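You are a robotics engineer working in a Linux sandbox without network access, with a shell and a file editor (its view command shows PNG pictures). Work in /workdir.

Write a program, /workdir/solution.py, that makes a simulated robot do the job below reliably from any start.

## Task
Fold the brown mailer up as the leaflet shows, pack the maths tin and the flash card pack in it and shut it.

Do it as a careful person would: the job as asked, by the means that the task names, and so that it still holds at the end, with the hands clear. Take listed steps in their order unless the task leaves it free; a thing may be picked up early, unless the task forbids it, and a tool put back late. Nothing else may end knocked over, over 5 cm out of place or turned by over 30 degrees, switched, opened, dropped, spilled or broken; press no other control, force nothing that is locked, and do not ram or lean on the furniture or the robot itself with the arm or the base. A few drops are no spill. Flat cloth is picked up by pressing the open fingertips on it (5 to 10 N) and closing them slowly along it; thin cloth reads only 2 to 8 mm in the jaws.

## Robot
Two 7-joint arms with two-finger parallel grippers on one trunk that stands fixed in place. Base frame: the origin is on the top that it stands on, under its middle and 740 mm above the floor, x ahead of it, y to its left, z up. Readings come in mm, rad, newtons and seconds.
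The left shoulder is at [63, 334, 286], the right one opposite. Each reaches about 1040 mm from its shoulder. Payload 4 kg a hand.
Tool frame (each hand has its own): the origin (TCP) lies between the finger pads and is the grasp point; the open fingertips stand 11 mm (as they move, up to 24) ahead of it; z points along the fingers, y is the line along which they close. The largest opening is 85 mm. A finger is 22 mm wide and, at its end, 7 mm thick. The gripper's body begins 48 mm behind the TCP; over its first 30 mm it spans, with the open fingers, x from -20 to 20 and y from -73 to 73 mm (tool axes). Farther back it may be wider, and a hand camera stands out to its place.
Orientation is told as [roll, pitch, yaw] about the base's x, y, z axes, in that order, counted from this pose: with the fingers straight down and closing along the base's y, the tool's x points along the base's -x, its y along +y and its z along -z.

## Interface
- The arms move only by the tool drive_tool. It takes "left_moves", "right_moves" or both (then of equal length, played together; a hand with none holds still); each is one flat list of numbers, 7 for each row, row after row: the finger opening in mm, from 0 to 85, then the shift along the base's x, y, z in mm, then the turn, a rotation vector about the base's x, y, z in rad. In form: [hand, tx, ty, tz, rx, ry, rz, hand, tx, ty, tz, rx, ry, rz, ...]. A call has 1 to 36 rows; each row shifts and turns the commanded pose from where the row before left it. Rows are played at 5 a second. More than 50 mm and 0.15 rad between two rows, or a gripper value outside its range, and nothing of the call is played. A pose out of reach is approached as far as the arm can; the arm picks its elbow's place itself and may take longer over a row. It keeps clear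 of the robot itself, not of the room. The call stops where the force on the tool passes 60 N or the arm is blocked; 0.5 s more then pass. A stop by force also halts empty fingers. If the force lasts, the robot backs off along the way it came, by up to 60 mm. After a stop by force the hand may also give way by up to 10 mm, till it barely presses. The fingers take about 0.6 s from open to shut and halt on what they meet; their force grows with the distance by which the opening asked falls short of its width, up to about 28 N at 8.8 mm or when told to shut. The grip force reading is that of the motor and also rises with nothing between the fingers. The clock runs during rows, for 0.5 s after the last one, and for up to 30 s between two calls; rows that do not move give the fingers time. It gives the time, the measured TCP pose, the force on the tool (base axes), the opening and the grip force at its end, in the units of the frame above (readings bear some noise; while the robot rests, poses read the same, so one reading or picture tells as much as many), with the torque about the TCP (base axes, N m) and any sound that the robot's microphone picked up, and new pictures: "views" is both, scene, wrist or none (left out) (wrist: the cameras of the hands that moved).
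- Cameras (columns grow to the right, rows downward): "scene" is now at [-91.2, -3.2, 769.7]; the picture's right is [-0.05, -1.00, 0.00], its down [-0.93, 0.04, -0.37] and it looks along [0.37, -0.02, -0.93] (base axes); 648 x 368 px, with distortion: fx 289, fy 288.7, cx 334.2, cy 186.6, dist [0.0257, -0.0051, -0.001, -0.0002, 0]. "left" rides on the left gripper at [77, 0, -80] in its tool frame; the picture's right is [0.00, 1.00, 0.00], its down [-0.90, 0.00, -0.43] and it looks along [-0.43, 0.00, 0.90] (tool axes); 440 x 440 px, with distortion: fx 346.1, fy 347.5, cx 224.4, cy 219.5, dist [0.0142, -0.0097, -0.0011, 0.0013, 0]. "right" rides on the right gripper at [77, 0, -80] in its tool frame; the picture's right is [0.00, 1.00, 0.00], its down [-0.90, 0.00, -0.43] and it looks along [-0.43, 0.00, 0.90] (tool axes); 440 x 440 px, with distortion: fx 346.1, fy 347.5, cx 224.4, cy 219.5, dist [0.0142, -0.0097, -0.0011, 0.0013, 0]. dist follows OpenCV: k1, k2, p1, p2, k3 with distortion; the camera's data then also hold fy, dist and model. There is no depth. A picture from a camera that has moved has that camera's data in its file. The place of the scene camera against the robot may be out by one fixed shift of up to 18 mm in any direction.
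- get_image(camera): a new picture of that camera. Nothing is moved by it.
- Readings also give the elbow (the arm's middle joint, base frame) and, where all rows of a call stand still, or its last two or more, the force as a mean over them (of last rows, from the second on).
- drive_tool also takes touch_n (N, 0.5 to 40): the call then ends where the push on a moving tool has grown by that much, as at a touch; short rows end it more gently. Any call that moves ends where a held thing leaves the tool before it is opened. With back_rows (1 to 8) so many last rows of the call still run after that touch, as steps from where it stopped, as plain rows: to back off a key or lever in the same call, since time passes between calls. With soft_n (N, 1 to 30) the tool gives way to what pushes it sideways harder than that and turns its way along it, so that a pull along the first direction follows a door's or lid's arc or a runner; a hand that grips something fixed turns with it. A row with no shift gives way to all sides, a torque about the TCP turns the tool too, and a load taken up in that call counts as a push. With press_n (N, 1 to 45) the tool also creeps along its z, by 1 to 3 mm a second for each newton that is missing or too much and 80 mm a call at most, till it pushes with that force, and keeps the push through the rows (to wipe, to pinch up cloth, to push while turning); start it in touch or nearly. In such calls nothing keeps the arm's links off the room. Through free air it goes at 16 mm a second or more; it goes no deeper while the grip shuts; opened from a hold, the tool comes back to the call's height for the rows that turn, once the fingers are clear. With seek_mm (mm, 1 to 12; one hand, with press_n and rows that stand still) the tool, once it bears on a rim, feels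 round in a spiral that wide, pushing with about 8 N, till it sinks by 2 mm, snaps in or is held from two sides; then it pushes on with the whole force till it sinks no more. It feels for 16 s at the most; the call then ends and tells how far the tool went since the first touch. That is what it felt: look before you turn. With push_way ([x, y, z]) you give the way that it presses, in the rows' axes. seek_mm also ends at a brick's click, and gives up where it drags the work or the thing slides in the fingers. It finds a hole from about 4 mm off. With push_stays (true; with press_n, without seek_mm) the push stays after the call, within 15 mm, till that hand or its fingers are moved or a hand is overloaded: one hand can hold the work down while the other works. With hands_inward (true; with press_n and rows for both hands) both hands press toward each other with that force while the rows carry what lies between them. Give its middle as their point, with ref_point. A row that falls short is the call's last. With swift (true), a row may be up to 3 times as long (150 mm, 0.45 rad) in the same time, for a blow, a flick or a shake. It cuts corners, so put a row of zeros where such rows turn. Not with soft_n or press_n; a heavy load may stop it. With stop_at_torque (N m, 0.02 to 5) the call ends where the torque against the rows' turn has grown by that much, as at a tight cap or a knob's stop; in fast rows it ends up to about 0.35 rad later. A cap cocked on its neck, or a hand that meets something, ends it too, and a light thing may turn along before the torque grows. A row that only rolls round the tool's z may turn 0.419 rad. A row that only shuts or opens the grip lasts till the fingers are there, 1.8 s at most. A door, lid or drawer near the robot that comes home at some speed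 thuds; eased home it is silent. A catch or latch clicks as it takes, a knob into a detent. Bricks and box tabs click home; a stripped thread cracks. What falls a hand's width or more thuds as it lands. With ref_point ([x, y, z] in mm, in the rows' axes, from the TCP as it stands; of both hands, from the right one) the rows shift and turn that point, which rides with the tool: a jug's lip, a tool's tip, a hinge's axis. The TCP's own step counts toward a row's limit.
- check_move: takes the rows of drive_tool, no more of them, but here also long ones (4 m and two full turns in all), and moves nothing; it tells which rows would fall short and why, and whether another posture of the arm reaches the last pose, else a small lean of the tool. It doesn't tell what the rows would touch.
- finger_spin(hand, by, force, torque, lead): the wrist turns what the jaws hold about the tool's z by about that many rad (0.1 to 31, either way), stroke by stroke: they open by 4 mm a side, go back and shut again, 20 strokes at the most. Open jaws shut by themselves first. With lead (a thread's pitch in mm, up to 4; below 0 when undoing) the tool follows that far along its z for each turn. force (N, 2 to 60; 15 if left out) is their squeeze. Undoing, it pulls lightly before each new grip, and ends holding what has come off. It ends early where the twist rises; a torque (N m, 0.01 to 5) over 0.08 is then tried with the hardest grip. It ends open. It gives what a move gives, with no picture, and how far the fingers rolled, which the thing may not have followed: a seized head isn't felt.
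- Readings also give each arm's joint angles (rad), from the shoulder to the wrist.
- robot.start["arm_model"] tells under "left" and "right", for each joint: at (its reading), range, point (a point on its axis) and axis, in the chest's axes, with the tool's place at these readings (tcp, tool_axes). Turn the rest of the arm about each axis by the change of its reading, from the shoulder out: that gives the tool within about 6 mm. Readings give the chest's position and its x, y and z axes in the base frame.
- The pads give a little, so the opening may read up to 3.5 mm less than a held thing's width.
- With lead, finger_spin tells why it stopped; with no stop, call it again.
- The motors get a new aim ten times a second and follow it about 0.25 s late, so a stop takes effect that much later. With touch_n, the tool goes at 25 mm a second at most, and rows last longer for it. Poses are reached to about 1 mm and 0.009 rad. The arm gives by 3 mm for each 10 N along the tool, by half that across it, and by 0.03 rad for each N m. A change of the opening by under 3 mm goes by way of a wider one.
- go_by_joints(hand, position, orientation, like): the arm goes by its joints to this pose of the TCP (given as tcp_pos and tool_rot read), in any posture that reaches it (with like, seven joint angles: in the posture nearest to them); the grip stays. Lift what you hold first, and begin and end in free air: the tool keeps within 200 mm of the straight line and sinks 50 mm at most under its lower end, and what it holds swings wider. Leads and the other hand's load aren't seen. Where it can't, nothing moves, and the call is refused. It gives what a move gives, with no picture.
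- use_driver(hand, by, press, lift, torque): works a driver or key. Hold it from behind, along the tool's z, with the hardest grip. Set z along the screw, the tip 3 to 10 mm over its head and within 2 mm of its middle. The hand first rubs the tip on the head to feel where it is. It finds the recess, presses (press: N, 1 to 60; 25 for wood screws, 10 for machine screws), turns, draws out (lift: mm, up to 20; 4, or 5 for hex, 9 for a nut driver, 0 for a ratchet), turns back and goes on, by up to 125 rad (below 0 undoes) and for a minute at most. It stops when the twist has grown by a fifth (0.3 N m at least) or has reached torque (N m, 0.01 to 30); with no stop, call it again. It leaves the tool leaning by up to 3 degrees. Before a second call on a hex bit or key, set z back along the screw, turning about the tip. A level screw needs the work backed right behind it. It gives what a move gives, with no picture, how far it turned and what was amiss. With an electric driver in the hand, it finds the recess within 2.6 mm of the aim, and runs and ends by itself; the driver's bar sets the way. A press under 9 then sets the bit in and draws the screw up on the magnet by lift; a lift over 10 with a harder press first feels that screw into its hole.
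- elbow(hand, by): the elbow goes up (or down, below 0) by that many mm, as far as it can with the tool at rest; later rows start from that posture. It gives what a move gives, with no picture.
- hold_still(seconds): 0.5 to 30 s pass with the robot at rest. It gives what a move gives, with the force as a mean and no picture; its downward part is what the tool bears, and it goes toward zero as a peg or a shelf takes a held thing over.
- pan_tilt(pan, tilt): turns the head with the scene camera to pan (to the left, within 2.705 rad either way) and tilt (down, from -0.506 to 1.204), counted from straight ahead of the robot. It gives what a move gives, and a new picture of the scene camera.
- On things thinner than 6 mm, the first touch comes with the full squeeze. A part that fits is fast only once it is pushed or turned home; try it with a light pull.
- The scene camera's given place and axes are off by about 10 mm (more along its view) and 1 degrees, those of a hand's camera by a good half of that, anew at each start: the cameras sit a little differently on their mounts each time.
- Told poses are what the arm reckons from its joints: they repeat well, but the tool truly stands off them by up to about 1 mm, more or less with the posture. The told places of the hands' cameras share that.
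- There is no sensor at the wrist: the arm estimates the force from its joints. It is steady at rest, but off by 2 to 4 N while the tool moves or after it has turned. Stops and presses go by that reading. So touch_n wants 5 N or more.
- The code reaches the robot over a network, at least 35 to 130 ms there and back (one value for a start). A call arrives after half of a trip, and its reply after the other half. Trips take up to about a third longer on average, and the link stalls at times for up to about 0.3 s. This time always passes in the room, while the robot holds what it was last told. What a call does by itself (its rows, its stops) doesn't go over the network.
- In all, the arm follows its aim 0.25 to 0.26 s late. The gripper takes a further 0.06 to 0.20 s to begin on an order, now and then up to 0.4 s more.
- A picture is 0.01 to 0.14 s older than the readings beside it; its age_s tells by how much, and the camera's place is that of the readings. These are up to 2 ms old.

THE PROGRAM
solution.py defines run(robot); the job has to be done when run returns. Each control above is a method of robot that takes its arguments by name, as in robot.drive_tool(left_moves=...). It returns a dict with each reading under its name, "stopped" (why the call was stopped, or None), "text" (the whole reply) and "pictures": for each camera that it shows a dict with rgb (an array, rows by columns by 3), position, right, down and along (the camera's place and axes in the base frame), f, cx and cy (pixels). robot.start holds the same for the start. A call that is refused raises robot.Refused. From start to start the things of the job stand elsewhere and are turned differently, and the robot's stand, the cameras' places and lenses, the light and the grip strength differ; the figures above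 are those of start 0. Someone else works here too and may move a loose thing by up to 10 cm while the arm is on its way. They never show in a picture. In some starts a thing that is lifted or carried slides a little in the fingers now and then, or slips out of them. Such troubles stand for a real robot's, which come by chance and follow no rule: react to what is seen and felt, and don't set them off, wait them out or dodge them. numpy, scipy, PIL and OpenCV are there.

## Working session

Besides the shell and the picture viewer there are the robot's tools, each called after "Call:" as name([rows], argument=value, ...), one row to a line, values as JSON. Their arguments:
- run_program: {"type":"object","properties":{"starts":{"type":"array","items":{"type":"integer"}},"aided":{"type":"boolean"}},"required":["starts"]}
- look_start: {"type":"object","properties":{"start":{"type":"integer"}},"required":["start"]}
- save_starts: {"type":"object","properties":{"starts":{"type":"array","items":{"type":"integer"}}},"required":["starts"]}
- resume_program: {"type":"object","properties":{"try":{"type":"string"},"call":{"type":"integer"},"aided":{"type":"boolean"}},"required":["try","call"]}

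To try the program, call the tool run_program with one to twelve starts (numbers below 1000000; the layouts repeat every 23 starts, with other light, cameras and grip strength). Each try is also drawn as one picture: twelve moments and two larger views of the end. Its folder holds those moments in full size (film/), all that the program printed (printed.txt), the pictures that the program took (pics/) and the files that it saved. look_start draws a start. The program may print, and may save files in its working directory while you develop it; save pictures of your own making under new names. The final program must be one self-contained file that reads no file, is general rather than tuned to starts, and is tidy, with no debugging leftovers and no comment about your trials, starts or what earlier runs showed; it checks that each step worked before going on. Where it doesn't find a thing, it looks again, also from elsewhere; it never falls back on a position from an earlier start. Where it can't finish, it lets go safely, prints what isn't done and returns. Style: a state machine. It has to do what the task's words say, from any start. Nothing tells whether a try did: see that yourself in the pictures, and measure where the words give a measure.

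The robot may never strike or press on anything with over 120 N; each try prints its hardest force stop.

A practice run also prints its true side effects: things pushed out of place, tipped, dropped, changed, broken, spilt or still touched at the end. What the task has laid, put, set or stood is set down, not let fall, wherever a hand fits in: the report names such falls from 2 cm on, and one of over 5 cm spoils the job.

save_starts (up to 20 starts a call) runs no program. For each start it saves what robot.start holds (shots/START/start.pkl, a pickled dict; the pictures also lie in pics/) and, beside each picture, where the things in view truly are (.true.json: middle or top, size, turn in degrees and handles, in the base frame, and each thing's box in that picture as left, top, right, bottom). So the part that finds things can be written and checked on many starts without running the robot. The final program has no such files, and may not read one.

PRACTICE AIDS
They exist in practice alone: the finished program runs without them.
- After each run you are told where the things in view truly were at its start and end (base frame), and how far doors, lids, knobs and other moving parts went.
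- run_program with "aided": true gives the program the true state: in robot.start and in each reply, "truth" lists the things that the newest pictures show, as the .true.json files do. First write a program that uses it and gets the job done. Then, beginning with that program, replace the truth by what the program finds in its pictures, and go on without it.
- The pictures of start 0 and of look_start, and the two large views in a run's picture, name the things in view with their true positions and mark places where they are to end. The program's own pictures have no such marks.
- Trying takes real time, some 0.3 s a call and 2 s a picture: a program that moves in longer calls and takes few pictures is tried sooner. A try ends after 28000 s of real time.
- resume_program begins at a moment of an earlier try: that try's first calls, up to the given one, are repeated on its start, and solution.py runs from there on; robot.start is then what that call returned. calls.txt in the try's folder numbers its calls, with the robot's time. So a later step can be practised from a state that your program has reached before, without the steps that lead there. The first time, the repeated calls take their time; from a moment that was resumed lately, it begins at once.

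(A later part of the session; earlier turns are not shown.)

```bash
cd /workdir; head -c 29000 src/f_job.py
```

```text
# ---------------------------------------------------------------- hand poses on the mailer

def rest_pose(side):
    return Pose([330, 650 * side, 280], aim(50 * side), 85)


def ready_pose(side):
    """Clear of the mailer, with the hand's camera on it."""
    return Pose([390, 220 * side, 210], aim(55 * side, 55 * side, 30), 85)


def with_front(box, pose, angle):
    """A pose that rides with the front wall as that is raised by an angle."""
    return pose.swung(box.point([HALF_DEPTH, 0, CARD / 2]), box.axes[:, 1], -angle)


def front_pinch(box, side, angle, opening, height=33):
    v, lean = (70, 0) if side == LEFT else (-75, 8)
    return with_front(box, box.hand([HALF_DEPTH, v, height], aim(-90, -90, lean), opening), angle - 90)


def tipped(box, pose, side, angle):
    """A pose that rides with the blank as one side of it is lifted off the table."""
    return pose.swung(box.point([0, -240 * side, 0]), box.axes[:, 0], side * angle)


def side_grip(box, side, out, z, lean, opening):
    """Fingers closing across a side wall, the inner one `out` mm outside its crease."""
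    return box.hand([0, side * (HALF_WIDTH + out), z], aim(0, 90 * side, lean), opening, (0, side * opening / 2))


def lid_frame(box, back=85, fold=0):
    """On the lid's crease: x out of the lid's inner face, z along the lid."""
    return Frame(box.point([-HALF_DEPTH - WALL * cos(back), 0, CARD / 2 + WALL * sin(back)]),
                 box.axes @ about(Y, back - 90 + fold))


def wing_grip(lid, side, ahead, out, opening, along=72):
    """Fingers closing across a folded wing, the inner one `out` mm outside its crease."""
    return eased(lid.hand([ahead, side * (LID_HALF_WIDTH + out), along], aim(90 * side, 90 * side, 45),
                          opening, (0, side * opening / 2)), side)


def corner_grip(box, fold, opening, lean, tuck=103):
    """Open fingers astride the tuck flap's crease, one on the lid and one on the flap."""
    lid = lid_frame(Frame.level(0, 0, 0), 88, fold)
    along_lid = lid.axes[:, 2]
    along_tuck = about(Y, tuck) @ along_lid
    corner = lid.point([0, 0, LID_DEPTH]) + 2 * unit(along_lid - along_tuck)
    on_lid, on_tuck = np.linalg.lstsq(np.array([along_lid, along_tuck]).T, opening * about(Y, lean) @ X, rcond=None)[0]
    return box.hand(corner + (on_tuck * along_tuck - on_lid * along_lid) / 2, aim(90, 0, lean), opening)


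# Where the mailer stands for each step (x, y, yaw), so that both hands reach it.
STATIONS = {
    "back": (268, 4, 55), "handover": (240, 0, 0),
    ("ears", RIGHT): (250, -10, 30), ("ears", LEFT): (255, 10, -25),
    ("roll", RIGHT): (230, -10, 15), ("roll", LEFT): (230, 10, -15),
    ("wing", RIGHT): (240, 0, 35), ("wing", LEFT): (240, 0, -35),
}


def require(condition, problem):
    if not condition:
        raise Setback(problem)


# ---------------------------------------------------------------- the job

class Job:
    """The steps of the job, and what is known of the things."""

    def __init__(self, robot):
        self.rig, self.mailer, self.table = Rig(robot), Mailer(), None
        self.tin = Item("maths tin", (150, 54, 17), tin_colour, packing_lean=8)
        self.cards = Item("flash card pack", (90, 56, 18), pack_colour, packing_lean=16)
        self.items = (self.tin, self.cards)
        self.folds = {name: 0 for name in Mailer.PANELS if name != "base"}
        self.holder = None  # the hand that has the front wall

    # ---- looking

    def views(self, *sides):
        return [self.rig.view(name) for name in ("scene", *(HAND[side] for side in sides))]

    def look(self, *sides, check=()):
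        """Find the mailer. The folds in `check` may stand at any angle, the others near those in `folds`."""
        mailer, views = self.mailer, self.views(*sides)

        def settle(start):
            mailer.put(start)
            mailer.state.update(self.folds)
            play = {"x": 8, "y": 8, "yaw": 3, **{name: 5 if angle else 1.5 for name, angle in self.folds.items()}}
            return fit(mailer, views, play, spans=(24, 12, 6, 4, 3))

        expected = mailer.frame
        share = settle(expected)
        if share < 0.6:
            mailer.put(expected)
            mailer.state.update(self.folds)
            search(mailer, views[:1], 160, range(-60, 61, 4))
            share = settle(mailer.frame)
        for name in check:
            def score(angle):
                mailer.state[name] = angle
                return sum(view.agreement(mailer) for view in views) - 2 * abs(angle - self.folds[name])

            best = max([mailer.state[name], *range(0, 121, 10)], key=score)
            mailer.state[name] = best
            if abs(best - self.folds[name]) > 12:
                self.folds[name] = best
                share = settle(mailer.frame)
        require(share > 0.45, "the mailer is not to be seen in the shape that it should have")
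        return mailer.frame

    def find(self, item):
        """Look for an item all over the table, from more places for as long as it isn't found."""
        rig = self.rig
        for x, y, heading in ((330, 330, 0), (200, 620, 60), (300, 60, -20), (480, 500, 0)):
            views = []
            for side in HAND:
                rig.swing(side, Pose([x, y * side, 330], aim(heading * side), 85))
                views.append(rig.view(HAND[side]))
                rig.swing(side, rest_pose(side))
            if self.spot(item, views + self.views(), 700):
                return
        raise Setback(f"the {item.name} is not to be found")

    @staticmethod
    def spot(item, views, reach):
        """Place an item by the views; tells whether they show it."""
        start = item.frame
        search(item, views, reach, range(-90, 90, 15))
        search(item, views, 40, range(-90, 90, 6))
        share = fit(item, views, {"x": 6, "y": 6, "yaw": 6}, spans=(20, 10, 6, 6))
        seen = share > 0.4 and max(view.agreement(item) for view in views) > 400
        item.state["yaw"] = start.yaw + wrap(item.state["yaw"] - start.yaw, 180)
        if not seen:
            item.put(start)
        return seen

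    # ---- moving the hands and the mailer

    def stand_ready(self, *sides):
        rig = self.rig
        for side in sorted(sides, key=lambda s: s * rig.told[s].place[1]):
            pose = ready_pose(side)
            if rig.told[side].place[2] < 200:
                rig.go(side, pose)
            rig.swing(side, pose)
            if rig.told[side].opening < 85:
                rig.grip(side, 85)

    def let_go(self):
        """Open both hands and draw them back out of the work."""
        rig = self.rig
        if self.holder:
            self.holder, self.folds["front"] = None, 48
        for side in HAND:
            pose = rig.told[side].grip(min(max(rig.width(side), 0) + 25, 85))
            back = eased(pose.moved(-90 * pose.axes[:, 2]), side)
            for way in ([pose] * 3, [back], [eased(back.raised(max(280 - back.place[2], 0)), side)]):
                try:
                    rig.go(side, *way, step=20)
                except (Setback, rig.robot.Refused):
                    continue

    def take_stock(self):
        """After a setback, see how the mailer stands."""
        if self.table:
            self.stand_ready(LEFT, RIGHT)
            self.look(LEFT, RIGHT, check=["back", "front"])

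    def station(self, name):
        x, y, yaw = STATIONS[name]
        return Frame.level(x if name == "back" else np.clip(self.table.edge - 70, x - 25, x), y, yaw)

    def slide(self, side, name):
        """Slide the mailer to a station with the hand that holds it."""
        box, goal = self.mailer.frame, self.station(name)
        way = [box.take_along(self.rig.told[side], box.toward(goal, share)) for share in (0.25, 0.5, 0.75, 1)]
        self.rig.go(side, *way, step=25, turn=6)
        self.mailer.put(goal)
        require(self.rig.width(side) > 1.2, "the mailer has slipped out of the fingers")

    def hold_front(self, side, name):
        """Have the mailer at a station, its front wall upright between one hand's fingers."""
        rig = self.rig
        if self.holder == side:
            self.slide(side, name)
            return self.look(-side)
        box, other = self.mailer.frame, self.holder
        angle = 90 if other else self.folds["front"]
        rig.go(side, front_pinch(box, side, angle, 46, 110))
        box = self.look()
        rig.go(side, front_pinch(box, side, angle, 46, 90), front_pinch(box, side, angle, 46),
               front_pinch(box, side, angle, 0), step=20, rest=3)
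        require(1.2 < rig.width(side) < 7, "the front wall is not between the fingers")
        self.holder = side
        if other:
            rig.grip(other, 40)
            rig.go(other, rig.told[other].raised(90))
            self.stand_ready(other)
        leaning = max(angle, 62)  # upright, the wrist could come too near the shoulder on the way
        rig.go(side, front_pinch(box, side, leaning, 0))
        self.slide(side, name)
        box = self.mailer.frame
        rig.go(side, front_pinch(box, side, (leaning + 90) / 2, 0), front_pinch(box, side, 90, 0),
               front_pinch(box, side, 90, 0, 30), step=20)
        self.folds["front"] = 90
        return self.look(-side)

    # ---- the steps

    def survey(self):
        """Find the things, and learn from the flat blank how the cameras really sit."""
        rig, mailer = self.rig, self.mailer
        for side in sorted(HAND, key=lambda s: s * rig.told[s].place[1]):
            rig.swing(side, rest_pose(side))
        rig.take(rig.robot.pan_tilt(pan=0, tilt=1.2))
        views = self.views()
        mailer.put(Frame.level(220, 0, 0))
        search(mailer, views, 400, range(-180, 180, 4))
        require(fit(mailer, views, {"x": 10, "y": 10, "yaw": 4}) > 0.2, "the mailer is not to be found")
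        for side in HAND:
            for heading in (70 * side, 0, -70 * side):
                above = mailer.frame.point([10, 0, 320]) + 70 * about(Z, heading) @ X
                rig.swing(side, Pose(above, aim(heading), 85))
                views.append(rig.view(HAND[side]))
            rig.swing(side, Pose([290, 520 * side, 300], aim(30 * side), 85))
            views.append(rig.view(HAND[side]))
            rig.swing(side, rest_pose(side))
        share = fit(mailer, views, {"x": 25, "y": 25, "yaw": 4}, rig.cameras.values(), spans=(40, 20, 10, 5, 3, 3))
        require(share > 0.72, "the pictures of the blank do not agree")
        for item in self.items:
            item.put(Frame.level(220, 0, 0))
            if not self.spot(item, views, 700):
                self.find(item)
        self.table = Table(views, [mailer, *self.items])

    def clear_room(self):
        """Set the items aside where the blank and the fingers would sweep them along."""
        blank, swept = Mailer(), []
        stops = [self.mailer.frame, self.station("back"), self.station(("ears", LEFT))]
        for a, b in zip(stops, stops[1:]):
            for share in np.linspace(0, 1, 20):
                blank.put(a.toward(b, share))
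                swept += blank.slabs()
        for side in HAND:
            swept.append(self.station(("ears", side)).point([(-20, 0, 0), (20, 0, 0), (0, 295 * side, 0)]))
        for item, other in (self.items, self.items[::-1]):
            if (self.table.footprint(item.slabs(), 0) & self.table.footprint(swept, 10)).any():
                taken = self.table.footprint(swept, 20) | self.table.footprint(other.slabs(), 40)
                self.shift(item, lambda: self.way_aside(item, taken, TRUNK))

    def raise_front(self):
        """One hand holds the base down; the other scoops the front wall up with its fingertips."""
        rig = self.rig
        self.stand_ready(LEFT, RIGHT)
        box = self.look(LEFT, RIGHT, check=["front"])
        if self.folds["front"] > 20:
            return
        side = LEFT if box.origin[1] > -10 else RIGHT

        def press(spot, z):
            return eased(box.hand([*spot, z], aim(-90 * side, -90 * side, 14), 0), -side)

        def scoop(finger, out, z, yaw, roll, lean):
            axes = about(Z, -side * yaw) @ about(Y, lean) @ about(X, -side * roll) @ aim(0)
            return box.hand([HALF_DEPTH + out, side * (12 - 33.5 * finger), z], axes, 60, (-11, 33.5 * side * finger))

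        def arc(angle, radius=52):
            return scoop(-1, radius * cos(angle), radius * sin(angle), 0, 0, 35)

        scooping = np.vstack([TRUNK, hand_balls(scoop(1, 56, 0, 4, 4, -1)), hand_balls(arc(102))])
        spot = max(((u, v * side) for u in (-5, 5, 15) for v in (-30, 10, 50, -80)),
                   key=lambda spot: min(gap(hand_balls(press(spot, 0)), scooping), 8))
        rig.go(-side, press(spot, 100), press(spot, 12))
        before, box = box, self.look()
        require(np.linalg.norm(box.origin - before.origin) < 15, "the mailer has been moved")
        rig.go(-side, press(spot, -3), step=4, rest=2)
        rig.go(side, scoop(1, 72, 80, 4, -0.7, -1))
        box = self.look(side)
        # The first finger wedges the edge up, so that the second gets under it.
        rig.go(side, *(scoop(1, 72, z, 4, -0.7, -1) for z in (30, 6)))
        rig.go(side, *(scoop(1, out, -1.2, 4, -0.7, -1) for out in (70, 56.5)), step=3, rest=1)
        rig.go(side, scoop(1, 56, 4.5, 4, 4.5, -1), scoop(1, 56, 5, 0, 4.7, -1),
               scoop(-1, 56, -0.5, -4, 4.7, 0),
               *(scoop(-1, 54, 22 * sin(lean) - 0.5, -4, 4.7, lean) for lean in (8, 16, 25, 33)), step=2, turn=2.3)
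        rig.go(side, scoop(-1, 52, 16, -4, 4.7, 35), arc(30), step=3, turn=3)
        rig.go(side, *map(arc, (45, 60, 75, 90, 102, 80, 60, 45, 35)), arc(30, 90), arc(50, 150), step=12)
        rig.go(-side, press(spot, 110))
        self.stand_ready(LEFT, RIGHT)
        self.folds["front"] = 46
        self.look(LEFT, RIGHT, check=["front"])
        require(self.folds["front"] > 20, "the front wall has stayed flat")

    def raise_back(self):
        """The right hand gets under the lid and creases the back wall well past upright."""
        rig = self.rig
        self.stand_ready(RIGHT)
        box = self.hold_front(LEFT, "back")
        held, flat = rig.told[LEFT], self.folds["back"] < 20

        def under(angle, radius, v, lean):
            place = [-HALF_DEPTH - radius * cos(angle) - 8 * sin(angle), v, radius * sin(angle) + 3 - 5 * cos(angle)]
            return eased(box.hand(place, aim(50, -130, lean), 0), RIGHT)

        def outside(distance, ahead, height):
            return under(0, 170, -75, 61).moved(distance * about(Z, box.yaw - 130) @ X + [ahead, 0, height])

        rig.move({LEFT: [tipped(box, held, RIGHT, 11 * flat)],
                  RIGHT: [outside(60, 60, 90), outside(55, 0, 24)]}, turn=7)
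        rig.go(RIGHT, outside(0, 0, 24), step=15)
        if flat:
            def press(z):
                return box.hand([20, 40, z], aim(-90, 0, 12), 0)

            free = with_front(box, held, -40).grip(50)
            rig.go(LEFT, held, with_front(box, held, -20), free.grip(0), free, free, free.moved(-60 * free.axes[:, 2]),
                   step=20, turn=6)
            self.holder, self.folds["front"] = None, 48
            rig.go(LEFT, press(90), press(20))
            rig.go(LEFT, press(-3), step=5)
            rig.go(RIGHT, under(30, 170, -75, 68), under(60, 170, -70, 66), under(90, 160, -55, 60), step=20)
            rig.go(RIGHT, under(60, 170, -70, 66), under(25, 170, -75, 68), step=25)
            rig.go(LEFT, press(90))
            self.folds["back"] = 33
            self.look(check=["back"])
            require(self.folds["back"] >= 20, "the back wall has stayed flat")
            box = self.hold_front(LEFT, "back")
            held = rig.told[LEFT]
        rig.go(RIGHT, under(60, 150, -70, 66), under(80, 110, -45, 60), under(95, 52, 0, 56), step=20)
        # The left hand leans the front wall out of the lid's way and back.
        for stroke, rest in ((((115, 50, 30), (140, 36, 48)), 20),
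                             (((120, 48, 35), (100, 56, 15), (80, 62, 0), (62, 66, 0)), 0)):
            rig.move({LEFT: [with_front(box, held, -away) for _, _, away in stroke],
                      RIGHT: [under(angle, 52, 0, lean) for angle, lean, _ in stroke]}, step=10, turn=6, rest=rest)
        self.folds["back"] = 68
        rig.go(RIGHT, box.hand([-150, -200, 60], aim(50, -130, 65), 0),
               box.hand([-100, -280, 160], aim(0, -105, 30), 0))
        self.stand_ready(RIGHT)
        self.look(RIGHT, check=["back"])
        require(self.mailer.state["back"] > 55, "the back wall has sprung back")

    def fold_ears(self, side):
        """Push both ears of one side in past square with the shut fingers."""
        rig = self.rig
        if self.holder == side:
            self.slide(side, "handover")
        box = self.hold_front(-side, ("ears", side))
        ears = {("front ear", side): HALF_DEPTH, ("back ear", side): -75}
        for name, u in ears.items():
            def push(angle, radius=42, above=0):
                swivel = np.clip((angle - 30) / 60, 0, 1) * (u < 0)  # keeps the hand off the lid's wing
                heading = side * (90 - 45 * swivel)
                place = [u - np.sign(u) * radius * sin(angle), side * (101 + radius * cos(angle)),
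                         28 + 1.2 * (abs(u) - HALF_DEPTH) * max(sin(angle), 0) + above]
                return eased(box.hand(place, aim(heading, heading, 38 - 12 * swivel), 0), side)

            if self.folds[name] < 65:
                rig.go(side, push(-25, 110, 50), push(-30, 80), push(-45))
                rig.go(side, *map(push, (0, 30, 60, 90, 115, 135)), step=12, rest=9)
                self.folds[name] = 82
                rig.go(side, *map(push, (115, 90, 60, 35)), push(30, 90), step=15)
        rig.go(side, eased(box.hand([30, 230 * side, 110], aim(90 * side, 90 * side, 30), 0), side))
        self.stand_ready(side)
        self.look(side, check=ears)
        require(min(self.folds[name] for name in ears) >= 65, "an ear has sprung back")

    def raise_side(self, side):
        """Tip the mailer, get the shut fingers under one side flap and crease it upward."""
        rig, wall = self.rig, ("outer", side)
        box = self.mailer.frame if self.holder == -side else self.hold_front(-side, ("ears", side))
        held = rig.told[-side]

        def under(out, z):
            return eased(box.hand([0, side * (HALF_WIDTH + out), z], aim(90 * side, 90 * side, 42), 0), side)

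        def arc(angle, radius=102):
            return under(radius * cos(angle), radius * sin(angle))

        rig.go(side, under(170, 70))
        rig.move({-side: [tipped(box, held, side, 8)], side: [under(165, 10)]}, turn=3.5)
        rig.go(side, under(106, 10), step=15)
        rig.go(-side, held, step=15, turn=3)
        rig.go(side, *map(arc, (20, 40, 60, 80)), step=15, rest=6)
        self.folds[wall] = 38
        rig.go(side, arc(60), arc(35), arc(25, 160), under(165, 140), step=20)
        self.stand_ready(side)
        self.look(side, check=[wall])
        require(self.folds[wall] > 25, "a side wall has stayed flat")

    def roll(self, side, box):
        """Stand a side wall up, wipe the inner wall over the ears and squeeze the three together."""
        rig = self.rig

        def way(*points):
            return [side_grip(box, side, *point) for point in points]

        rig.go(side, *(eased(pose, side) for pose in way((150, 130, 25, 50), (140, 50, 25, 50))))
        rig.go(side, *(eased(pose, side) for pose in way((100, 60, 25, 50), (70, 88, 25, 50), (40, 106, 25, 50),
                                                         (10, 112, 25, 50))), step=15)
        rig.go(side, *way((-12, 104, 25, 50), (-28, 90, 22, 50), (-38, 68, 18, 48), (-36, 52, 12, 42),
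                          (-33, 36, 6, 37), (-28, 17, 0, 31)), step=6, turn=4)
        for pose in way((-20, 18, 0, 22), (-13, 19, 0, 14), (-4, 20, 0, 0), (-4, 20, 4, 0), (-4, 20, -3, 0),
                        (-4, 18, 0, 0)):
            rig.go(side, pose, step=4, rest=2)
        require(6 < rig.width(side) < 13, "an inner wall has not come down over the ears")
        self.folds.update({"front": 86, "back": 85, ("outer", side): 90, ("top", side): 82, ("inner", side): 98,
                           ("front ear", side): 90, ("back ear", side): 90})

    def roll_right(self):
        """The left hand keeps the front and back walls upright by their ears; the right one rolls."""
        rig = self.rig
        box = self.hold_front(RIGHT, ("roll", RIGHT))

        def on_ears(u, z):
            return box.hand([u, 108, z], aim(90), 85)

        rig.go(LEFT, on_ears(30, 170), on_ears(-4, 140), on_ears(-6, 80))
        rig.go(LEFT, on_ears(-6, 66), on_ears(0, 63), on_ears(8, 58), on_ears(8, 54), step=3)
        self.folds["back"] = 85
        self.look(check=["back"])
        require(self.mailer.state["back"] > 78, "the back wall is not held upright")
        rig.grip(RIGHT, 40)
        rig.go(RIGHT, rig.told[RIGHT].raised(100), box.hand([40, -200, 170], aim(-45), 50))
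        self.roll(RIGHT, box)
        self.holder = None
        rig.go(LEFT, on_ears(8, 120), on_ears(40, 170))
        self.stand_ready(LEFT)

    def roll_left(self):
        """The right hand holds the finished wall; the left one rolls."""
        rig = self.rig
        if rig.told[RIGHT].opening > 0:
            box = self.mailer.frame
            rig.go(RIGHT, side_grip(box, RIGHT, -24, 130, 0, 40))
            rig.go(RIGHT, side_grip(box, RIGHT, -24, 20, 0, 40), side_grip(box, RIGHT, -4, 20, 0, 0), step=15, rest=3)
        self.slide(RIGHT, ("roll", LEFT))
        self.roll(LEFT, self.look(LEFT))
        rig.move({side: [pose.grip(35)] * 3 + [pose.grip(35).raised(90)] for side, pose in rig.told.items()})

    def seat_tabs(self):
        """Press on both wall tops till the four tabs have clicked into their slots."""
        rig = self.rig
        for u, z in ((5, 62), (-25, 61), (25, 61)):
            box = self.look()
            for heights, step in (([95, 75], 40), ([z], 4), ([95], 20)):
                rig.move({side: [box.hand([u, 103 * side, height], aim(0), 0) for height in heights]
                          for side in HAND}, step=step)
            if rig.clicks >= 4:
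                break
        self.stand_ready(LEFT, RIGHT)
        walls = [("outer", side) for side in HAND]
        self.look(LEFT, RIGHT, check=walls)
        require(min(self.folds[wall] for wall in walls) >= 80, "a side wall has come undone")

    def obstacles(self, item, side, fixed):
        """What a hand has to keep clear of, with the other arm at rest."""
        other, idle = self.cards if item is self.tin else self.tin, rest_pose(-side)
        elbow = shoulder(-side) + 420 * unit(unit((idle.wrist - shoulder(-side)) * [1, 1, 0]) + 3 * Z)
        return np.vstack([fixed, rod(shoulder(-side), elbow, 70), hand_balls(idle), other.balls(other.frame)])

    def holds(self, item, fixed):
        around = {side: self.obstacles(item, side, fixed) for side in HAND}
        return [hold for hold in Hold.all(item)
                if all(hold.allows(pose, around[hold.side]) for pose in [hold.at(item.frame),
                                                                         *hold.approach(item.frame)[1:]])]

    def way_aside(self, item, taken, fixed):
        """Ways to a free spot, first to those from which the item can go straight into the box."""
        holds, spots = self.holds(item, fixed), self.table.spots(item, taken)
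        packing = [hold for hold in Hold.all(item) if hold.fits_box and hold.lean >= 0]
        around = {side: self.obstacles(item, side, fixed) for side in HAND}

        def handy(spot):
            return any(np.linalg.norm(pose.wrist - shoulder(hold.side)) > WRIST_RANGE[0] + 8
                       and hold.allows(pose, around[hold.side])
                       for hold in packing if hold.side * spot.origin[1] > 0 for pose in [hold.at(spot)])

        start = lifted(item.frame, 35)
        for route in [], *([Frame(start.origin + 150 * about(Z, way) @ X, start.axes)] for way in (0, 60, -60)):
            for choice in filter(handy, spots), spots:
                for spot, hold in itertools.product(choice, holds[:10]):
                    if hold.allows(hold.at(spot), around[hold.side]):
                        yield hold, hold.carry([start, *route, lifted(spot, 35)], around[hold.side]), spot

    def way_in(self, item, level):
        """Ways into the box, over a side wall; failing those, to a handier spot."""
        box, walls = self.mailer.frame, np.vstack([TRUNK] + [
            rod(a, b, 12) for piece in self.mailer.slabs() for a, b in zip(piece[0], np.roll(piece[0], 1, axis=0))])
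        beside = box.point([60, 170 * np.sign(box.local(item.frame.origin)[1]), 0])
        for hold in self.holds(item, walls):
            if hold.fits_box:
                yaw = box.yaw - 90 * hold.side - hold.heading
                stops = [Frame.level(*place[:2], yaw, 85) for place in (beside, box.point([12, 0, 0]))]
                height = 35 if np.linalg.norm(item.frame.origin - box.origin) > 330 else 85
                yield (hold, hold.carry([lifted(item.frame, height), *stops], TRUNK),
                       Frame.level(*box.point([2, 0, 0])[:2], yaw, level))
        other = self.cards if item is self.tin else self.tin
        yield from self.way_aside(item, self.table.footprint(self.mailer.slabs() + other.slabs(), 30), walls)

    def shift(self, item, ways):
        """Pick an item up and set it down, by the first of `ways()` that the arm can go."""
        rig = self.rig
        for _ in range(4):
            hold, way, goal = self.hover(item, ways())
            side, planned = hold.side, item.frame
            if not self.spot(item, self.views(side), 140):
                self.leave(side)
                self.find(item)
            elif np.linalg.norm(item.frame.origin - planned.origin) < 10 and abs(item.state["yaw"] - planned.yaw) < 6:
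                break
            else:
                self.leave(side)
        else:
            raise Setback(f"the {item.name} is not where it was seen")
        grasp = hold.at(item.frame)
        rig.go(side, hold.approach(item.frame)[-1], grasp, grasp.grip(way[0].opening), step=20, rest=3)
        require(abs(rig.width(side) - item.size[1]) < 6, f"the {item.name} is not between the fingers")
        rig.go(side, *way, step=25, laden=True)
        require(abs(rig.width(side) - item.size[1]) < 6, f"the {item.name} has slipped out of the fingers")
        down = hold.at(goal, way[0].opening)
        rig.go(side, down.raised(12), step=20, laden=True)
        rig.go(side, down, step=5, laden=True)
        item.put(goal)
        rig.grip(side, item.size[1] + 14)
        rig.go(side, rig.told[side].raised(40), eased(rig.told[side].raised(120), side), step=25)
        seen = self.spot(item, [rig.view(HAND[side])], 60)
        self.leave(side)
        require(seen, f"the {item.name} is not where it was set down")

    def hover(self, item, ways):
        """Bring a hand over an item, for the first way that proves to be in reach."""
        rig = self.rig
        for hold, way, goal in itertools.islice((choice for choice in ways if choice[1]), 12):
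            high, near, low = hold.approach(item.frame)
            try:
                rig.swing(-hold.side, rest_pose(-hold.side))
                rig.swing(hold.side, high)
            except rig.robot.Refused:
                continue
            if rig.can_go(hold.side, [near, low, hold.at(item.frame), *way, hold.at(goal)]):
                rig.go(hold.side, near)
                return hold, way, goal
        raise Setback(f"no hand can move the {item.name}")

    def leave(self, side):
        pose = self.rig.told[side]
        self.rig.go(side, eased(pose.moved([40, 0, max(260 - pose.place[2], 0)]), side).grip(85))

    def in_box(self, item):
        corners = self.mailer.frame.local(item.slabs()[0].reshape(-1, 3))
        return (np.abs(corners[:, :2]) < (52, 88)).all()

    def pack(self, item):
        """Lay the tin on the floor of the box and the cards on the tin."""
        level = CARD if item is self.tin else CARD + self.tin.size[2]
        for _ in range(3):
            self.look()
            self.shift(item, lambda: self.way_in(item, level))
            if self.in_box(item):
                return
        raise Setback(f"the {item.name} is not in the box")

    def fold_wing(self, side):
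        """One hand holds the lid by its tuck flap; the other wipes a wing round and squeezes it flat."""
        rig = self.rig
        self.stand_ready(LEFT, RIGHT)
        lid = lid_frame(self.look(LEFT, RIGHT))

        def on_tuck(along, opening):
            return lid.hand([0, -5 * side, along], aim(90 * side), opening)

        rig.go(-side, on_tuck(250, 50).moved([130, -80 * side, 0]), on_tuck(215, 50), on_tuck(140, 50),
               on_tuck(140, 0), rest=3)
        self.slide(-side, ("wing", side))
  
```

```bash
cd /workdir; tail -c +28400 src/f_job.py; cat src/z_dev.py
```

```text
aise Setback(f"the {item.name} is not in the box")

    def fold_wing(self, side):
        """One hand holds the lid by its tuck flap; the other wipes a wing round and squeezes it flat."""
        rig = self.rig
        self.stand_ready(LEFT, RIGHT)
        lid = lid_frame(self.look(LEFT, RIGHT))

        def on_tuck(along, opening):
            return lid.hand([0, -5 * side, along], aim(90 * side), opening)

        rig.go(-side, on_tuck(250, 50).moved([130, -80 * side, 0]), on_tuck(215, 50), on_tuck(140, 50),
               on_tuck(140, 0), rest=3)
        self.slide(-side, ("wing", side))
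        lid = lid_frame(self.look(side))

        def way(*points):
            return [wing_grip(lid, side, *point) for point in points]

        rig.go(side, *way((20, 100, 48, 110), (-25, 90, 48, 90), (-25, 33, 48)))
        rig.go(side, *way((10, 31, 48), (28, 19, 48), (38, 0, 48), (36, -15, 42), (28, -25, 33), (16, -28, 21)), step=5)
        rig.go(side, *way((1.5, -28, 0)), step=6, rest=30)
        require(5 < rig.width(side) < 12, "a wing has not come round")
        self.folds["wing", side] = 101
        if side == LEFT:
            self.fold_tuck(lid)
        rig.go(side, *way((20, -26, 26), (36, -15, 44), (38, 20, 48), (38, 80, 48, 110)), step=15)
        if side == RIGHT:
            rig.grip(LEFT, 50)
            rig.go(LEFT, rig.told[LEFT].raised(80), rig.told[LEFT].moved([130, 80, 100]))

    def fold_tuck(self, lid):
        """With the lid held by its wing, crease the tuck flap just square, as its spring keeps the lid shut."""
        rig = self.rig

        def way(opening, *points):
            return [lid.hand([ahead, 5, along], aim(90, 180, 8), opening, (0, opening / 2)) for ahead, along in points]

        rig.grip(RIGHT, 30)
        rig.go(RIGHT, rig.told[RIGHT].raised(65), *way(0, (-22, 205), (-22, 205), (-18, 172)), step=25)
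        rig.go(RIGHT, *way(0, (10, 170), (28, 158), (39, 140), (41, 126)), step=8)
        rig.go(RIGHT, *way(0, (39, 145), (30, 180)), *way(44, (30, 180)), step=12, rest=2)
        rig.go(RIGHT, *way(44, (36, 152)), *way(43, (40, 135)), *way(41, (39, 122)), step=6)
        self.folds["tuck"] = 98

    def shut(self):
        """The right hand steers the tuck flap in and presses the lid home; the left one backs the box."""
        rig, box = self.rig, self.look()

        def behind(u, z):
            return box.hand([u, 5, z], aim(180, 180, 3), 70)

        def on_lid(fold, lean):
            return box.hand(box.local(lid_frame(box, 88, fold).point([-2, 0, 102])), aim(90, 0, lean), 46, (0, -25))

        rig.go(RIGHT, *(corner_grip(box, *point) for point in ((0, 42, -12), (15, 42, -2), (30, 43, 10), (45, 44, 22))),
               step=8, turn=3.5)
        rig.go(LEFT, box.hand([-95, 160, 170], aim(130, 90, 20), 70), behind(-100, 120), behind(-100, 40))
        rig.go(LEFT, behind(-82, 40), step=6)
        for fold, lean in ((54, 28), (62, 33), (68, 36), (74, 38)):
            rig.go(RIGHT, corner_grip(box, fold, 46, lean), step=6, turn=3.5)
            require(rig.force(RIGHT)[2] < 20, "the lid has caught on a wall")
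        rig.go(RIGHT, on_lid(77, 10), on_lid(84, -8), on_lid(91, -8), step=5, turn=3.5, rest=2)
        rig.move({RIGHT: [rig.told[RIGHT].raised(100)], LEFT: [behind(-100, 60), behind(-100, 200)]})
        self.folds.update({"lid": 92, "tuck": 88, "back": 87})
        self.stand_ready(RIGHT, LEFT)
        self.look(LEFT, RIGHT, check=["lid"])
        require(self.mailer.state["lid"] + self.mailer.state["back"] > 174, "the lid has not stayed shut")


# ---------------------------------------------------------------- the state machine

TRIES = 3

STATES = {  # state: (step, next state)
    "find the things": (Job.survey, "make room"),
    "make room": (Job.clear_room, "raise the front wall"),
    "raise the front wall": (Job.raise_front, "raise the back wall"),
    "raise the back wall": (Job.raise_back, "fold the right ears"),
    "fold the right ears": (lambda job: job.fold_ears(RIGHT), "raise the right wall"),
    "raise the right wall": (lambda job: job.raise_side(RIGHT), "fold the left ears"),
    "fold the left ears": (lambda job: job.fold_ears(LEFT), "raise the left wall"),
    "raise the left wall": (lambda job: job.raise_side(LEFT), "roll the right wall"),
    "roll the right wall": (Job.roll_right, "roll the left wall"),
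    "roll the left wall": (Job.roll_left, "seat the tabs"),
    "seat the tabs": (Job.seat_tabs, "pack the maths tin"),
    "pack the maths tin": (lambda job: job.pack(job.tin), "pack the flash cards"),
    "pack the flash cards": (lambda job: job.pack(job.cards), "fold the right wing"),
    "fold the right wing": (lambda job: job.fold_wing(RIGHT), "fold the left wing and the tuck flap"),
    "fold the left wing and the tuck flap": (lambda job: job.fold_wing(LEFT), "shut the lid"),
    "shut the lid": (Job.shut, "done"),
}


def run(robot):
    job, state, setbacks = Job(robot), "find the things", 0
    while state != "done":
        step, following = STATES[state]
        try:
            if setbacks:
                job.take_stock()
            step(job)
            state, setbacks = following, 0
        except (Setback, robot.Refused) as problem:
            print(f"Could not {state}: {problem}")
            job.let_go()
            setbacks += 1
            if setbacks == TRIES:
                names = list(STATES)
                print("Not done:", ", ".join(names[names.index(state):]))
                return
    print("The mailer is folded, packed and shut.")


# ---- practice harness
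import pickle, sys, os, copy, time
np.set_printoptions(precision=1,suppress=True,linewidth=200)
def log(*a):
    with open('log.txt','a') as f: print(*a,file=f)
ii=lambda v:','.join(str(round(x)) for x in v)
TN={'front':'front wall','back':'back wall','lid':'lid','tuck':'tuck flap'}
for s_,n_ in ((1,'right'),(-1,'left')):
    for k_,m_ in (('front ear',)*2,('back ear',)*2,('outer','outer wall'),('top','wall top'),('inner','inner wall'),('wing','lid wing')): TN[k_,s_]=n_+' '+m_
short=lambda k:k if isinstance(k,str) else ''.join(w[0] for w in k[0].split())+' LR'[k[1]]
class Spy:
    def __init__(s,robot): s.r=robot; s.start=robot.start; s.Refused=robot.Refused; s.n=0; s.truth={}; s.views=[]; s.last={}
    def __getattr__(s,name):
        def call(**k):
            s.n+=1; f=sys._getframe(1)
            while f and not isinstance(f.f_locals.get('self'),Job): f=f.f_back
            where=f'{f.f_code.co_name}:{f.f_lineno}' if f else ''
            try: r=getattr(s.r,name)(**k)
            except s.Refused as e: log(s.n,'!! refused',name,where,e); raise
            for t in r.get('truth') or []:
                if t['name'] in ('maths tin','flash card pack'):
                    c=[*t['centre'],t['yaw'],t['tilt']]; o=s.last.setdefault(t['name'],c)
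                    if np.abs(np.subtract(c,o)).max()>1.5: log(s.n,'MOVED',where,t['name'][:5],ii(o),'>',ii(c)); s.last[t['name']]=c
            if name=='get_image': s.truth.update({t['name']:t for t in r.get('truth') or []})
            elif name=='check_move': log(s.n,'.',where,r['text'][:200])
            else:
                hs=[h for h in ('left','right') if h+'_moves' in k or k.get('hand')==h]
                log(s.n,'.',r['clock'],name[:2],where,*[f"{h[0]} p {ii(r[h+'_tcp_pos'])} F {ii(r[h+'_contact_force'])} w {r[h+'_width']} q {ii(np.degrees(r[h+'_joint angles']))}" for h in hs],r.get('heard') or '')
                if r['stopped'] or 'out of reach' in r['text']: log(s.n,'!!',where,(r['stopped'] or [l for l in r['text'].split('\n') if 'out of reach' in l][0])[:200 if 'left the tool' not in r['text'] else 62])
            return r
        return call
def spy_on(job):
    spy=job.rig.robot; view,look,spot=job.rig.view,job.look,job.spot
    def view2(c):
        v=view(c); v.rec=(c,dict(v.picture,rgb=cv2.imencode('.png',v.picture['rgb'])[1]),np.vstack([TRUNK,*map(job.rig.arm_balls,HAND)])); spy.views.append(v); return v
    def look2(*a,**k):
        spy.views=[]; spy.truth={}; before=copy.deepcopy((job.mailer.state,job.folds)); t0=time.process_time()
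        try: return look(*a,**k)
        finally:
            S=job.mailer.state; m=spy.truth.get('brown mailer'); T={k:spy.truth.get('brown mailer '+n,{}).get('now') for k,n in TN.items()}
            pickle.dump(([v.rec for v in spy.views],{n:vars(c) for n,c in job.rig.cameras.items()},before,list(k.get('check',())),S,spy.truth),open(f'look{spy.n:03d}.pkl','wb'))
            log(spy.n,'LOOK',len(spy.views),'%.2f'%SHARE[0],ii([S['x'],S['y'],S['yaw']]),('err '+ii([S['x']-m['centre'][0],S['y']-m['centre'][1],wrap(S['yaw']-m['yaw']+90)])+(' tilt %d'%m['tilt'] if m['tilt'] else '')) if m else '',
                *[f"{short(k)}={S[k]:.0f}"+('' if T[k] is None else f'/{T[k]:.0f}') for k in TN if abs(S[k])>4 or abs(T[k] or 0)>4])
    def spot2(item,views,reach):
        before=dict(item.state); ok=spot(item,views,reach); S=item.state; t=spy.truth.get(item.name)
        pickle.dump(([v.rec for v in views],{n:vars(c) for n,c in job.rig.cameras.items()},before,(item.name,reach),S,spy.truth),open(f'spot{spy.n:03d}{item.name[0]}.pkl','wb'))
        log(spy.n,'SPOT',item.name[:5],ok,'%.2f'%SHARE[0],ii([S['x'],S['y'],S['yaw']]),'err '+ii([S['x']-t['centre'][0],S['y']-t['centre'][1],S['z']+9-t['centre'][2],wrap(S['yaw']-t['yaw'],180)]) if t else ''); return ok
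    job.rig.view,job.look,job.spot=view2,look2,spot2
SHARE=[0]; fit0=fit
def fit(*a,**k): SHARE[0]=fit0(*a,**k); return SHARE[0]
def dump(job): return dict(m=job.mailer.state,i=[i.state for i in job.items],t=job.table and vars(job.table),c={n:vars(c) for n,c in job.rig.cameras.items()},told={s:vars(p) for s,p in job.rig.told.items()},clicks=job.rig.clicks,n=job.rig.robot.n,
    o={k:v for k,v in vars(job).items() if isinstance(v,(dict,int,float,type(None))) and k!='table'})
run0=run; Job0=Job; RESUME=None; STOP=None
def run(robot):
    spy=Spy(robot); init=Job.__init__; names=list(STATES); first=0
    def init2(job,r):
        init(job,r); spy_on(job)
        if RESUME:
            d=pickle.loads(RESUME[1]); job.mailer.state=d['m']; vars(job).update(d['o']); job.rig.clicks=d['clicks']; spy.n=d['n']
            for i,s in zip(job.items,d['i']): i.state=s
            job.table=Table.__new__(Table); vars(job.table).update(d['t'])
            for n,c in d['c'].items(): vars(job.rig.cameras[n]).update(c)
            job.rig.told={s:Pose(**p) for s,p in d['told'].items()}
    Job.__init__=init2
    for k,name in enumerate(names):
        def wrapped(job,k=k,name=name,step=STATES[name][0]):
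            if (RESUME and k<RESUME[0]) or (STOP is not None and k>STOP): return
            log('==',k,name,'from call',spy.n,'t',job.rig.reading['clock'])
            if not os.path.exists(f'state{k}.pkl'): pickle.dump(dump(job),open(f'state{k}.pkl','wb'))
            step(job)
        STATES[name]=(wrapped,STATES[name][1])
    run0(spy)
```

```bash
cd /workdir; cat src/c_vision.py; cat dev/dry.py; cat dev/mk.py; cat dev/last.sh; cat dev/ed.py
```

```text
# ---------------------------------------------------------------- seeing

BALL = unit([p for p in np.ndindex(3, 3, 3) if p != (1, 1, 1)] - np.ones(3))
CARD_TINT = (0.175, -0.26)  # log of red and of blue over green
MOUNT_PLAY = {0: 1.0, 1: 1.0, 2: 1.0, 3: 10.0, 4: 10.0, 5: 15.0}


class Camera:
    """What is learnt of a camera: its turn and shift on its mount, and its colour cast."""

    def __init__(self):
        self.state = dict.fromkeys(MOUNT_PLAY, 0.0)
        self.gains = None

    def balance(self, rgb):
        """The picture without the cast, which is judged by the brown card in the first one."""
        if self.gains is None:
            lit = rgb[(rgb[..., 0] > 65) & (rgb[..., 0] < 250)]
            casts = np.log(lit[:, ::2] / lit[:, 1:2]) - CARD_TINT
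            counts, reds, blues = np.histogram2d(*casts.T, bins=30, range=[(-0.08, 0.08), (-0.27, 0.05)])
            i, j = np.unravel_index(cv2.GaussianBlur(counts, (0, 0), 1.5).argmax(), counts.shape)
            self.gains = np.exp([-reds[i:i + 2].mean(), 0, -blues[j:j + 2].mean()]).astype(np.float32)
        return rgb * self.gains


def sample(image, pixels, outside=0):
    pixels = np.clip(np.nan_to_num(pixels, nan=-9), -9, 9999).astype(np.float32)
    return cv2.remap(image.astype(np.float32), pixels[..., 0], pixels[..., 1], cv2.INTER_LINEAR,
                     borderMode=cv2.BORDER_CONSTANT, borderValue=outside).reshape(pixels.shape[:-1])


def fill_hulls(shape, clouds):
    mask = np.zeros(shape, np.uint8)
    for cloud in clouds:
        cloud = cloud[np.isfinite(cloud[..., 0])]
        if len(cloud) > 2:
            cv2.fillConvexPoly(mask, cv2.convexHull((cloud * 16).astype(np.int32)), 1, shift=4)
    return mask


class View:
    """One picture, with the part of it that the robot itself hides."""

    def __init__(self, picture, camera, balls):
        self.picture, self.camera = picture, camera
        self.rgb = camera.balance(cv2.GaussianBlur(picture["rgb"].astype(np.float32) + 0.5, (0, 0), 0.6))
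        self.told = Frame(picture["position"], np.array([picture[k] for k in ("right", "down", "along")]).T)
        self.shape = self.rgb.shape[:2]
        balls = balls[self.told.local(balls[:, :3])[:, 2] > balls[:, 3] + 10]
        self.hidden = fill_hulls(self.shape, self.project(balls[:, None, :3] + (balls[:, None, 3:] + 9) * BALL))
        self.colours = {}

    @property
    def frame(self):
        mount = np.array(list(self.camera.state.values()))
        return Frame(self.told.point(mount[3:]), self.told.axes @ cv2.Rodrigues(np.radians(mount[:3]))[0])

    def project(self, points):
        picture, local = self.picture, self.frame.local(points)
        depth = np.where(local[..., 2] > 5, local[..., 2], np.nan)
        x, y = local[..., 0] / depth, local[..., 1] / depth
        k1, k2, p1, p2, k3 = picture["dist"]
        r2 = np.minimum(x * x + y * y, 3)
        radial = 1 + r2 * (k1 + r2 * (k2 + r2 * k3)) + 2 * np.clip(p1 * y + p2 * x, -0.01, 0.01)
        return np.stack([picture["cx"] + picture["f"] * (x * radial + p2 * r2),
                         picture["cy"] + picture["fy"] * (y * radial + p1 * r2)], axis=-1)

    def colour(self, thing):
        if thing not in self.colours:
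            self.colours[thing] = [a.astype(np.float32) for a in thing.colour(*cv2.split(self.rgb))]
        return self.colours[thing]

    def silhouette(self, thing):
        return fill_hulls(self.shape, [self.project(piece) for piece in thing.slabs()])

    def agreement(self, thing):
        """Pixels of the thing's colour inside its silhouette, less those of other colours."""
        return ((2 * self.colour(thing)[0] - 1) * (self.silhouette(thing) > self.hidden)).sum()

    def match_edges(self, thing, span):
        """Pair spots on the thing's outline with the colour edges within `span` pixels of them.

        Gives the spots (as weights of the slabs' corners), the outward normals, the
        edges' pixels, and the number of spots that should have been in sight.
        """
        slabs = thing.slabs()
        corners = np.vstack([piece.reshape(-1, 3) for piece in slabs])
        spots, normals, first = [np.zeros((0, len(corners)))], [np.zeros((0, 2))], 0
        for piece in slabs:
            pixels = self.project(piece.reshape(-1, 3))
            if np.isfinite(pixels).all():
                hull = cv2.convexHull(pixels.astype(np.float32), returnPoints=False).ravel()
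                for a, b in zip(hull, np.roll(hull, -1)):
                    along = pixels[b] - pixels[a]
                    count = min(int(np.linalg.norm(along) / 4), 24)
                    weights = np.zeros((count, len(corners)))
                    weights[:, first + b] = (np.arange(count) + 1) / (count + 1)
                    weights[:, first + a] = 1 - weights[:, first + b]
                    spots.append(weights)
                    normals.append(np.tile(unit([along[1], -along[0]]), (count, 1)))
            first += len(pixels)
        spots, normals = np.vstack(spots), np.vstack(normals)
        if not len(spots):
            return spots, normals, normals, 0
        pixels = self.project(spots @ corners)

        def across(image, steps, outside=0):
            return sample(image, pixels[:, None] + normals[:, None] * np.asarray(steps)[..., None], outside)

        body = across(self.silhouette(thing), [-3, 2.5, 4])
        in_sight = (body[:, 0] > 0.9) & (body[:, 1:].max(axis=1) < 0.1)
        in_sight &= across(self.hidden, [-3, 0, 3], 1).max(axis=1) < 0.1
        steps = np.arange(-span, span + 0.1, 0.5)
        mask, strength = self.colour(thing)
        on = across(mask, steps) > 0.5
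        cost = np.where(on[:, :-1] & ~on[:, 1:], np.abs(steps[:-1] + 0.25), np.inf)
        rough = steps[cost.argmin(axis=1)] + 0.25
        profile = across(strength, rough[:, None] + np.arange(-2.75, 3, 0.5))
        contrast = profile[:, :1] - profile[:, -1:]
        fine = np.clip((profile - profile[:, -1:]) / np.maximum(contrast, 1), 0, 1).sum(axis=1) / 2 - 3
        good = in_sight & np.isfinite(cost.min(axis=1)) & (contrast[:, 0] > 6)
        return spots[good], normals[good], (pixels + normals * (rough + fine)[:, None])[good], in_sight.sum()


def fit(thing, views, play, cameras=(), spans=(10, 5, 3)):
    """Adjust a thing, and the given cameras, till its outline lies on the edges in the views.

    `play` tells by how much each number that may change is likely to be off.
    Gives the share of the outline in sight that has an edge on it in the end.
    """
    free = [(thing.state, key, sigma) for key, sigma in play.items()]
    free += [(camera.state, key, sigma) for camera in cameras for key, sigma in MOUNT_PLAY.items()]
    start = [state[key] for state, key, _ in free]

    def misses(change):
        for (state, key, sigma), value, step in zip(free, start, change):
            state[key] = value + sigma * step
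        corners = np.vstack([piece.reshape(-1, 3) for piece in thing.slabs()])
        return np.nan_to_num(np.concatenate([((view.project(spots @ corners) - edges) * normals).sum(axis=1)
                                             for view, (spots, normals, edges, _) in zip(views, matches)]))

    change, eye = np.zeros(len(free)), np.eye(len(free))
    for span in spans:
        matches = [view.match_edges(thing, span) for view in views]
        miss = misses(change)
        slopes = np.array([(misses(change + 0.02 * row) - miss) / 0.02 for row in eye]).T
        step = np.zeros(len(free))
        for scale in np.geomspace(span, span / 5, 8):
            weighted = slopes.T / (1 + ((miss + slopes @ step) / scale) ** 2) ** 2
            step = -np.linalg.solve(weighted @ slopes + eye, weighted @ miss + change)
        change += step
        miss = misses(change)
    return (np.abs(miss) < spans[-1] / 2).sum() / max(sum(match[3] for match in matches), 12)


def search(thing, views, reach, turns):
    """Slide and turn a thing over the table to where it covers most of its colour."""
    cell, centre, yaw = 4, thing.frame.origin * [1, 1, 0], thing.state["yaw"]

    def shadow(view):
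        eye = view.frame.origin
        return [((eye + (piece - eye) * eye[2] / (eye[2] - piece[..., 2:])) - centre)[..., :2] / cell
                for piece in thing.slabs()]

    half = int(max(np.linalg.norm(piece, axis=-1).max() for view in views for piece in shadow(view))) + 8
    steps = cell * np.arange(-half - reach // cell, half + reach // cell + 1)
    table = centre + np.stack([*np.meshgrid(steps, steps), np.zeros((len(steps),) * 2)], axis=-1)
    evidence = [sample((view.colour(thing)[0] - 0.3) * (1 - view.hidden), view.project(table)) for view in views]
    found = []
    for turn in turns:
        thing.state["yaw"] = yaw + turn
        scores = sum(cv2.matchTemplate(seen, np.float32(fill_hulls((2 * half + 1,) * 2,
                                                                   [piece + half for piece in shadow(view)])),
                                       cv2.TM_CCORR) for view, seen in zip(views, evidence))
        found.append((scores.max(), turn, cv2.minMaxLoc(scores)[3]))
    _, turn, place = max(found)
    thing.state.update(zip("xy", centre[:2] + (np.array(place) - reach // cell) * cell), yaw=wrap(yaw + turn))
"""Kinematic dry run: perfect vision, reports reach and clearance warnings."""
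from vt import *
import vt
ii=lambda v:','.join(str(round(x)) for x in v)
class Fake:
    class Refused(Exception): pass
    def __init__(s,n): s.start=pickle.load(open(f'/workdir/shots/{n}/start.pkl','rb')); s.r=dict(s.start,text='',stopped=None); s.warn={}; s.t=0
    def pose(s,h): return Pose(s.r[h+'_tcp_pos'],rot_of(s.r[h+'_tool_rot']),s.r[h+'_width'])
    def check(s):
        f=sys._getframe(1)
        while not isinstance(f.f_locals.get('self'),Job): f=f.f_back
        P={k:s.pose(h) for k,h in HAND.items()}; B={k:hand_balls(p) for k,p in P.items()}; A=np.vstack(list(B.values()))
        for n,v,lim in [('hands',gap(B[1],B[-1]),5),('trunk',gap(A,TRUNK),5),('table',(A[:,2]-A[:,3]).min(),-3)]+[('wrist'+HAND[k][0],np.linalg.norm(P[k].wrist-shoulder(k)),247) for k in P]:
            key=f'{f.f_code.co_name}:{f.f_lineno} {n}'
            if v<lim: s.warn[key]=min(s.warn.get(key,999),round(v))
    def drive_tool(s,**k):
        R={h:np.reshape(k[h+'_moves'],(-1,7)) for h in HAND.values() if h+'_moves' in k}
        for i in range(len(next(iter(R.values())))):
            for h,r in R.items():
                r=r[i]; assert np.linalg.norm(r[1:4])<=50 and np.linalg.norm(r[4:])<=.15 and 0<=r[0]<=85
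                s.r[h+'_tcp_pos']=np.array(s.r[h+'_tcp_pos'])+r[1:4]; s.r[h+'_tool_rot']=(Rotation.from_rotvec(r[4:])*Rotation.from_euler('xyz',s.r[h+'_tool_rot'])).as_euler('xyz'); s.r[h+'_width']=r[0]
            s.check(); s.t+=.2
        s.t+=.7; return dict(s.r)
    def go_by_joints(s,hand,position,orientation,like): s.r[hand+'_tcp_pos']=position; s.r[hand+'_tool_rot']=orientation; s.check(); s.t+=4; return dict(s.r)
    def check_move(s,**k): return {'text':'every row is in reach'}
EDGE={9:275,6:335,7:335,10:335,11:335,18:335}
def dry(n,jig=None):
    r=Fake(n); j=Job(r); T=truth(n); m=T['brown mailer']; j.mailer.put(Frame.level(*m['centre'][:2],m['yaw']-90))
    for it in j.items: it.put(Frame.level(*T[it.name]['centre'][:2],T[it.name]['yaw']))
    t=j.table=Table.__new__(Table); t.edge=EDGE.get(n,370); C=t.CELLS; y=m['centre'][1]; t.bare=np.uint8((C[...,0]<t.edge)&(C[...,1]>(-410 if y>90 else -520))&(C[...,1]<(480 if y<-50 else 600))&(np.hypot(C[...,0]-60,abs(C[...,1])-330)>55)&(np.hypot(C[...,0],C[...,1])>60))
    if jig and not jig(j): return
    j.look=lambda *a,**k:(j.mailer.state.update(j.folds),j.mailer.frame)[1]; j.views=lambda *a:[]; j.rig.view=lambda c:None; j.spot=lambda *a,**k:True; vt.require=lambda *a:0; j.rig.clicks=4
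    hover=j.hover; out=[]
    def hv(item,ways):
        t=time.time(); h,w,g=hover(item,ways); out.append(f"{item.name[0]}({ii([*item.frame.origin[:2],item.frame.yaw])}){HAND[h.side][0]}{h.lean}>{'box' if g.origin[2] else ii([*g.origin[:2],g.yaw])}"+(f' {time.time()-t:.0f}s' if time.time()-t>2 else '')); return h,w,g
    j.hover=hv
    for s in HAND: j.rig.told[s]=rest_pose(s); r.r[HAND[s]+'_tcp_pos']=rest_pose(s).place; r.r[HAND[s]+'_tool_rot']=[0,0,np.radians(50*s+180)]
    try:
        for name in list(STATES)[1:]:
            if not jig or 'pack' in name or 'room' in name: STATES[name][0](j)
            elif 'seat' in name:
                j.folds.update({"front":86,"back":85,**{(k,s):a for s in HAND for k,a in (('outer',90),('top',82),('inner',98),('front ear',90),('back ear',90))}}); j.mailer.put(j.station(('roll',1)))
    except Setback as e: out.append(f'FAIL {name} {e} '+str([ii(i.state.values()) for i in j.items]))
    return f"{n} {r.t:.0f}s "+' '.join(out)+' '+' '.join(f'[{k} {v}]' for k,v in r.warn.items())
if __name__=='__main__':
    for n in map(int,sys.argv[1:]) if sys.argv[1:] else range(23): print(dry(n),flush=True)
"""mk.py [final] | [stop=K] [resume=runs/xxx:K] [extra=file]"""
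import sys,glob,pickle
A=dict(a.split('=') if '=' in a else (a,1) for a in sys.argv[1:])
s=''.join(open(f).read() for f in sorted(glob.glob('/workdir/src/[a-y]_*.py')))
if 'final' not in A:
    s+=open('/workdir/src/z_dev.py').read()
    if 'stop' in A: s+=f"STOP={A['stop']}\n"
    if 'resume' in A:
        d,k=A['resume'].split(':'); b=open(f'/workdir/runs/{d}/state{k}.pkl','rb').read(); s+=f"RESUME=({k},{b!r})\n"; print('call',pickle.loads(b)['n'])
    if 'extra' in A: s+=open(A['extra']).read()
open('/workdir/solution.py','w').write(s); compile(s,'s','exec')
# last.sh [start] : the newest run's log without the plain moves
cd /workdir; N=$(ls -d runs/*|sort -V|tail -1|cut -d_ -f1); for d in ${N}_start${1:-*}; do echo "## $d"; cat $d/printed.txt | tail -12 | cut -c1-200; grep -v '^[0-9]* \. ' $d/log.txt | grep -E "${G:-.}" | cut -c1-${W:-220}; done
def sub(f,*pairs):
    f='/workdir/src/'+f; s=open(f).read()
    for a,b in zip(pairs[::2],pairs[1::2]):
        if isinstance(a,tuple):
            assert s.count(a[0])==1,(s.count(a[0]),a[0]); i=s.index(a[0]); j=s.index(a[1],i); s=s[:i]+b+s[j:]
        else: assert s.count(a)==1,(s.count(a),a); s=s.replace(a,b)
    open(f,'w').write(s)
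```

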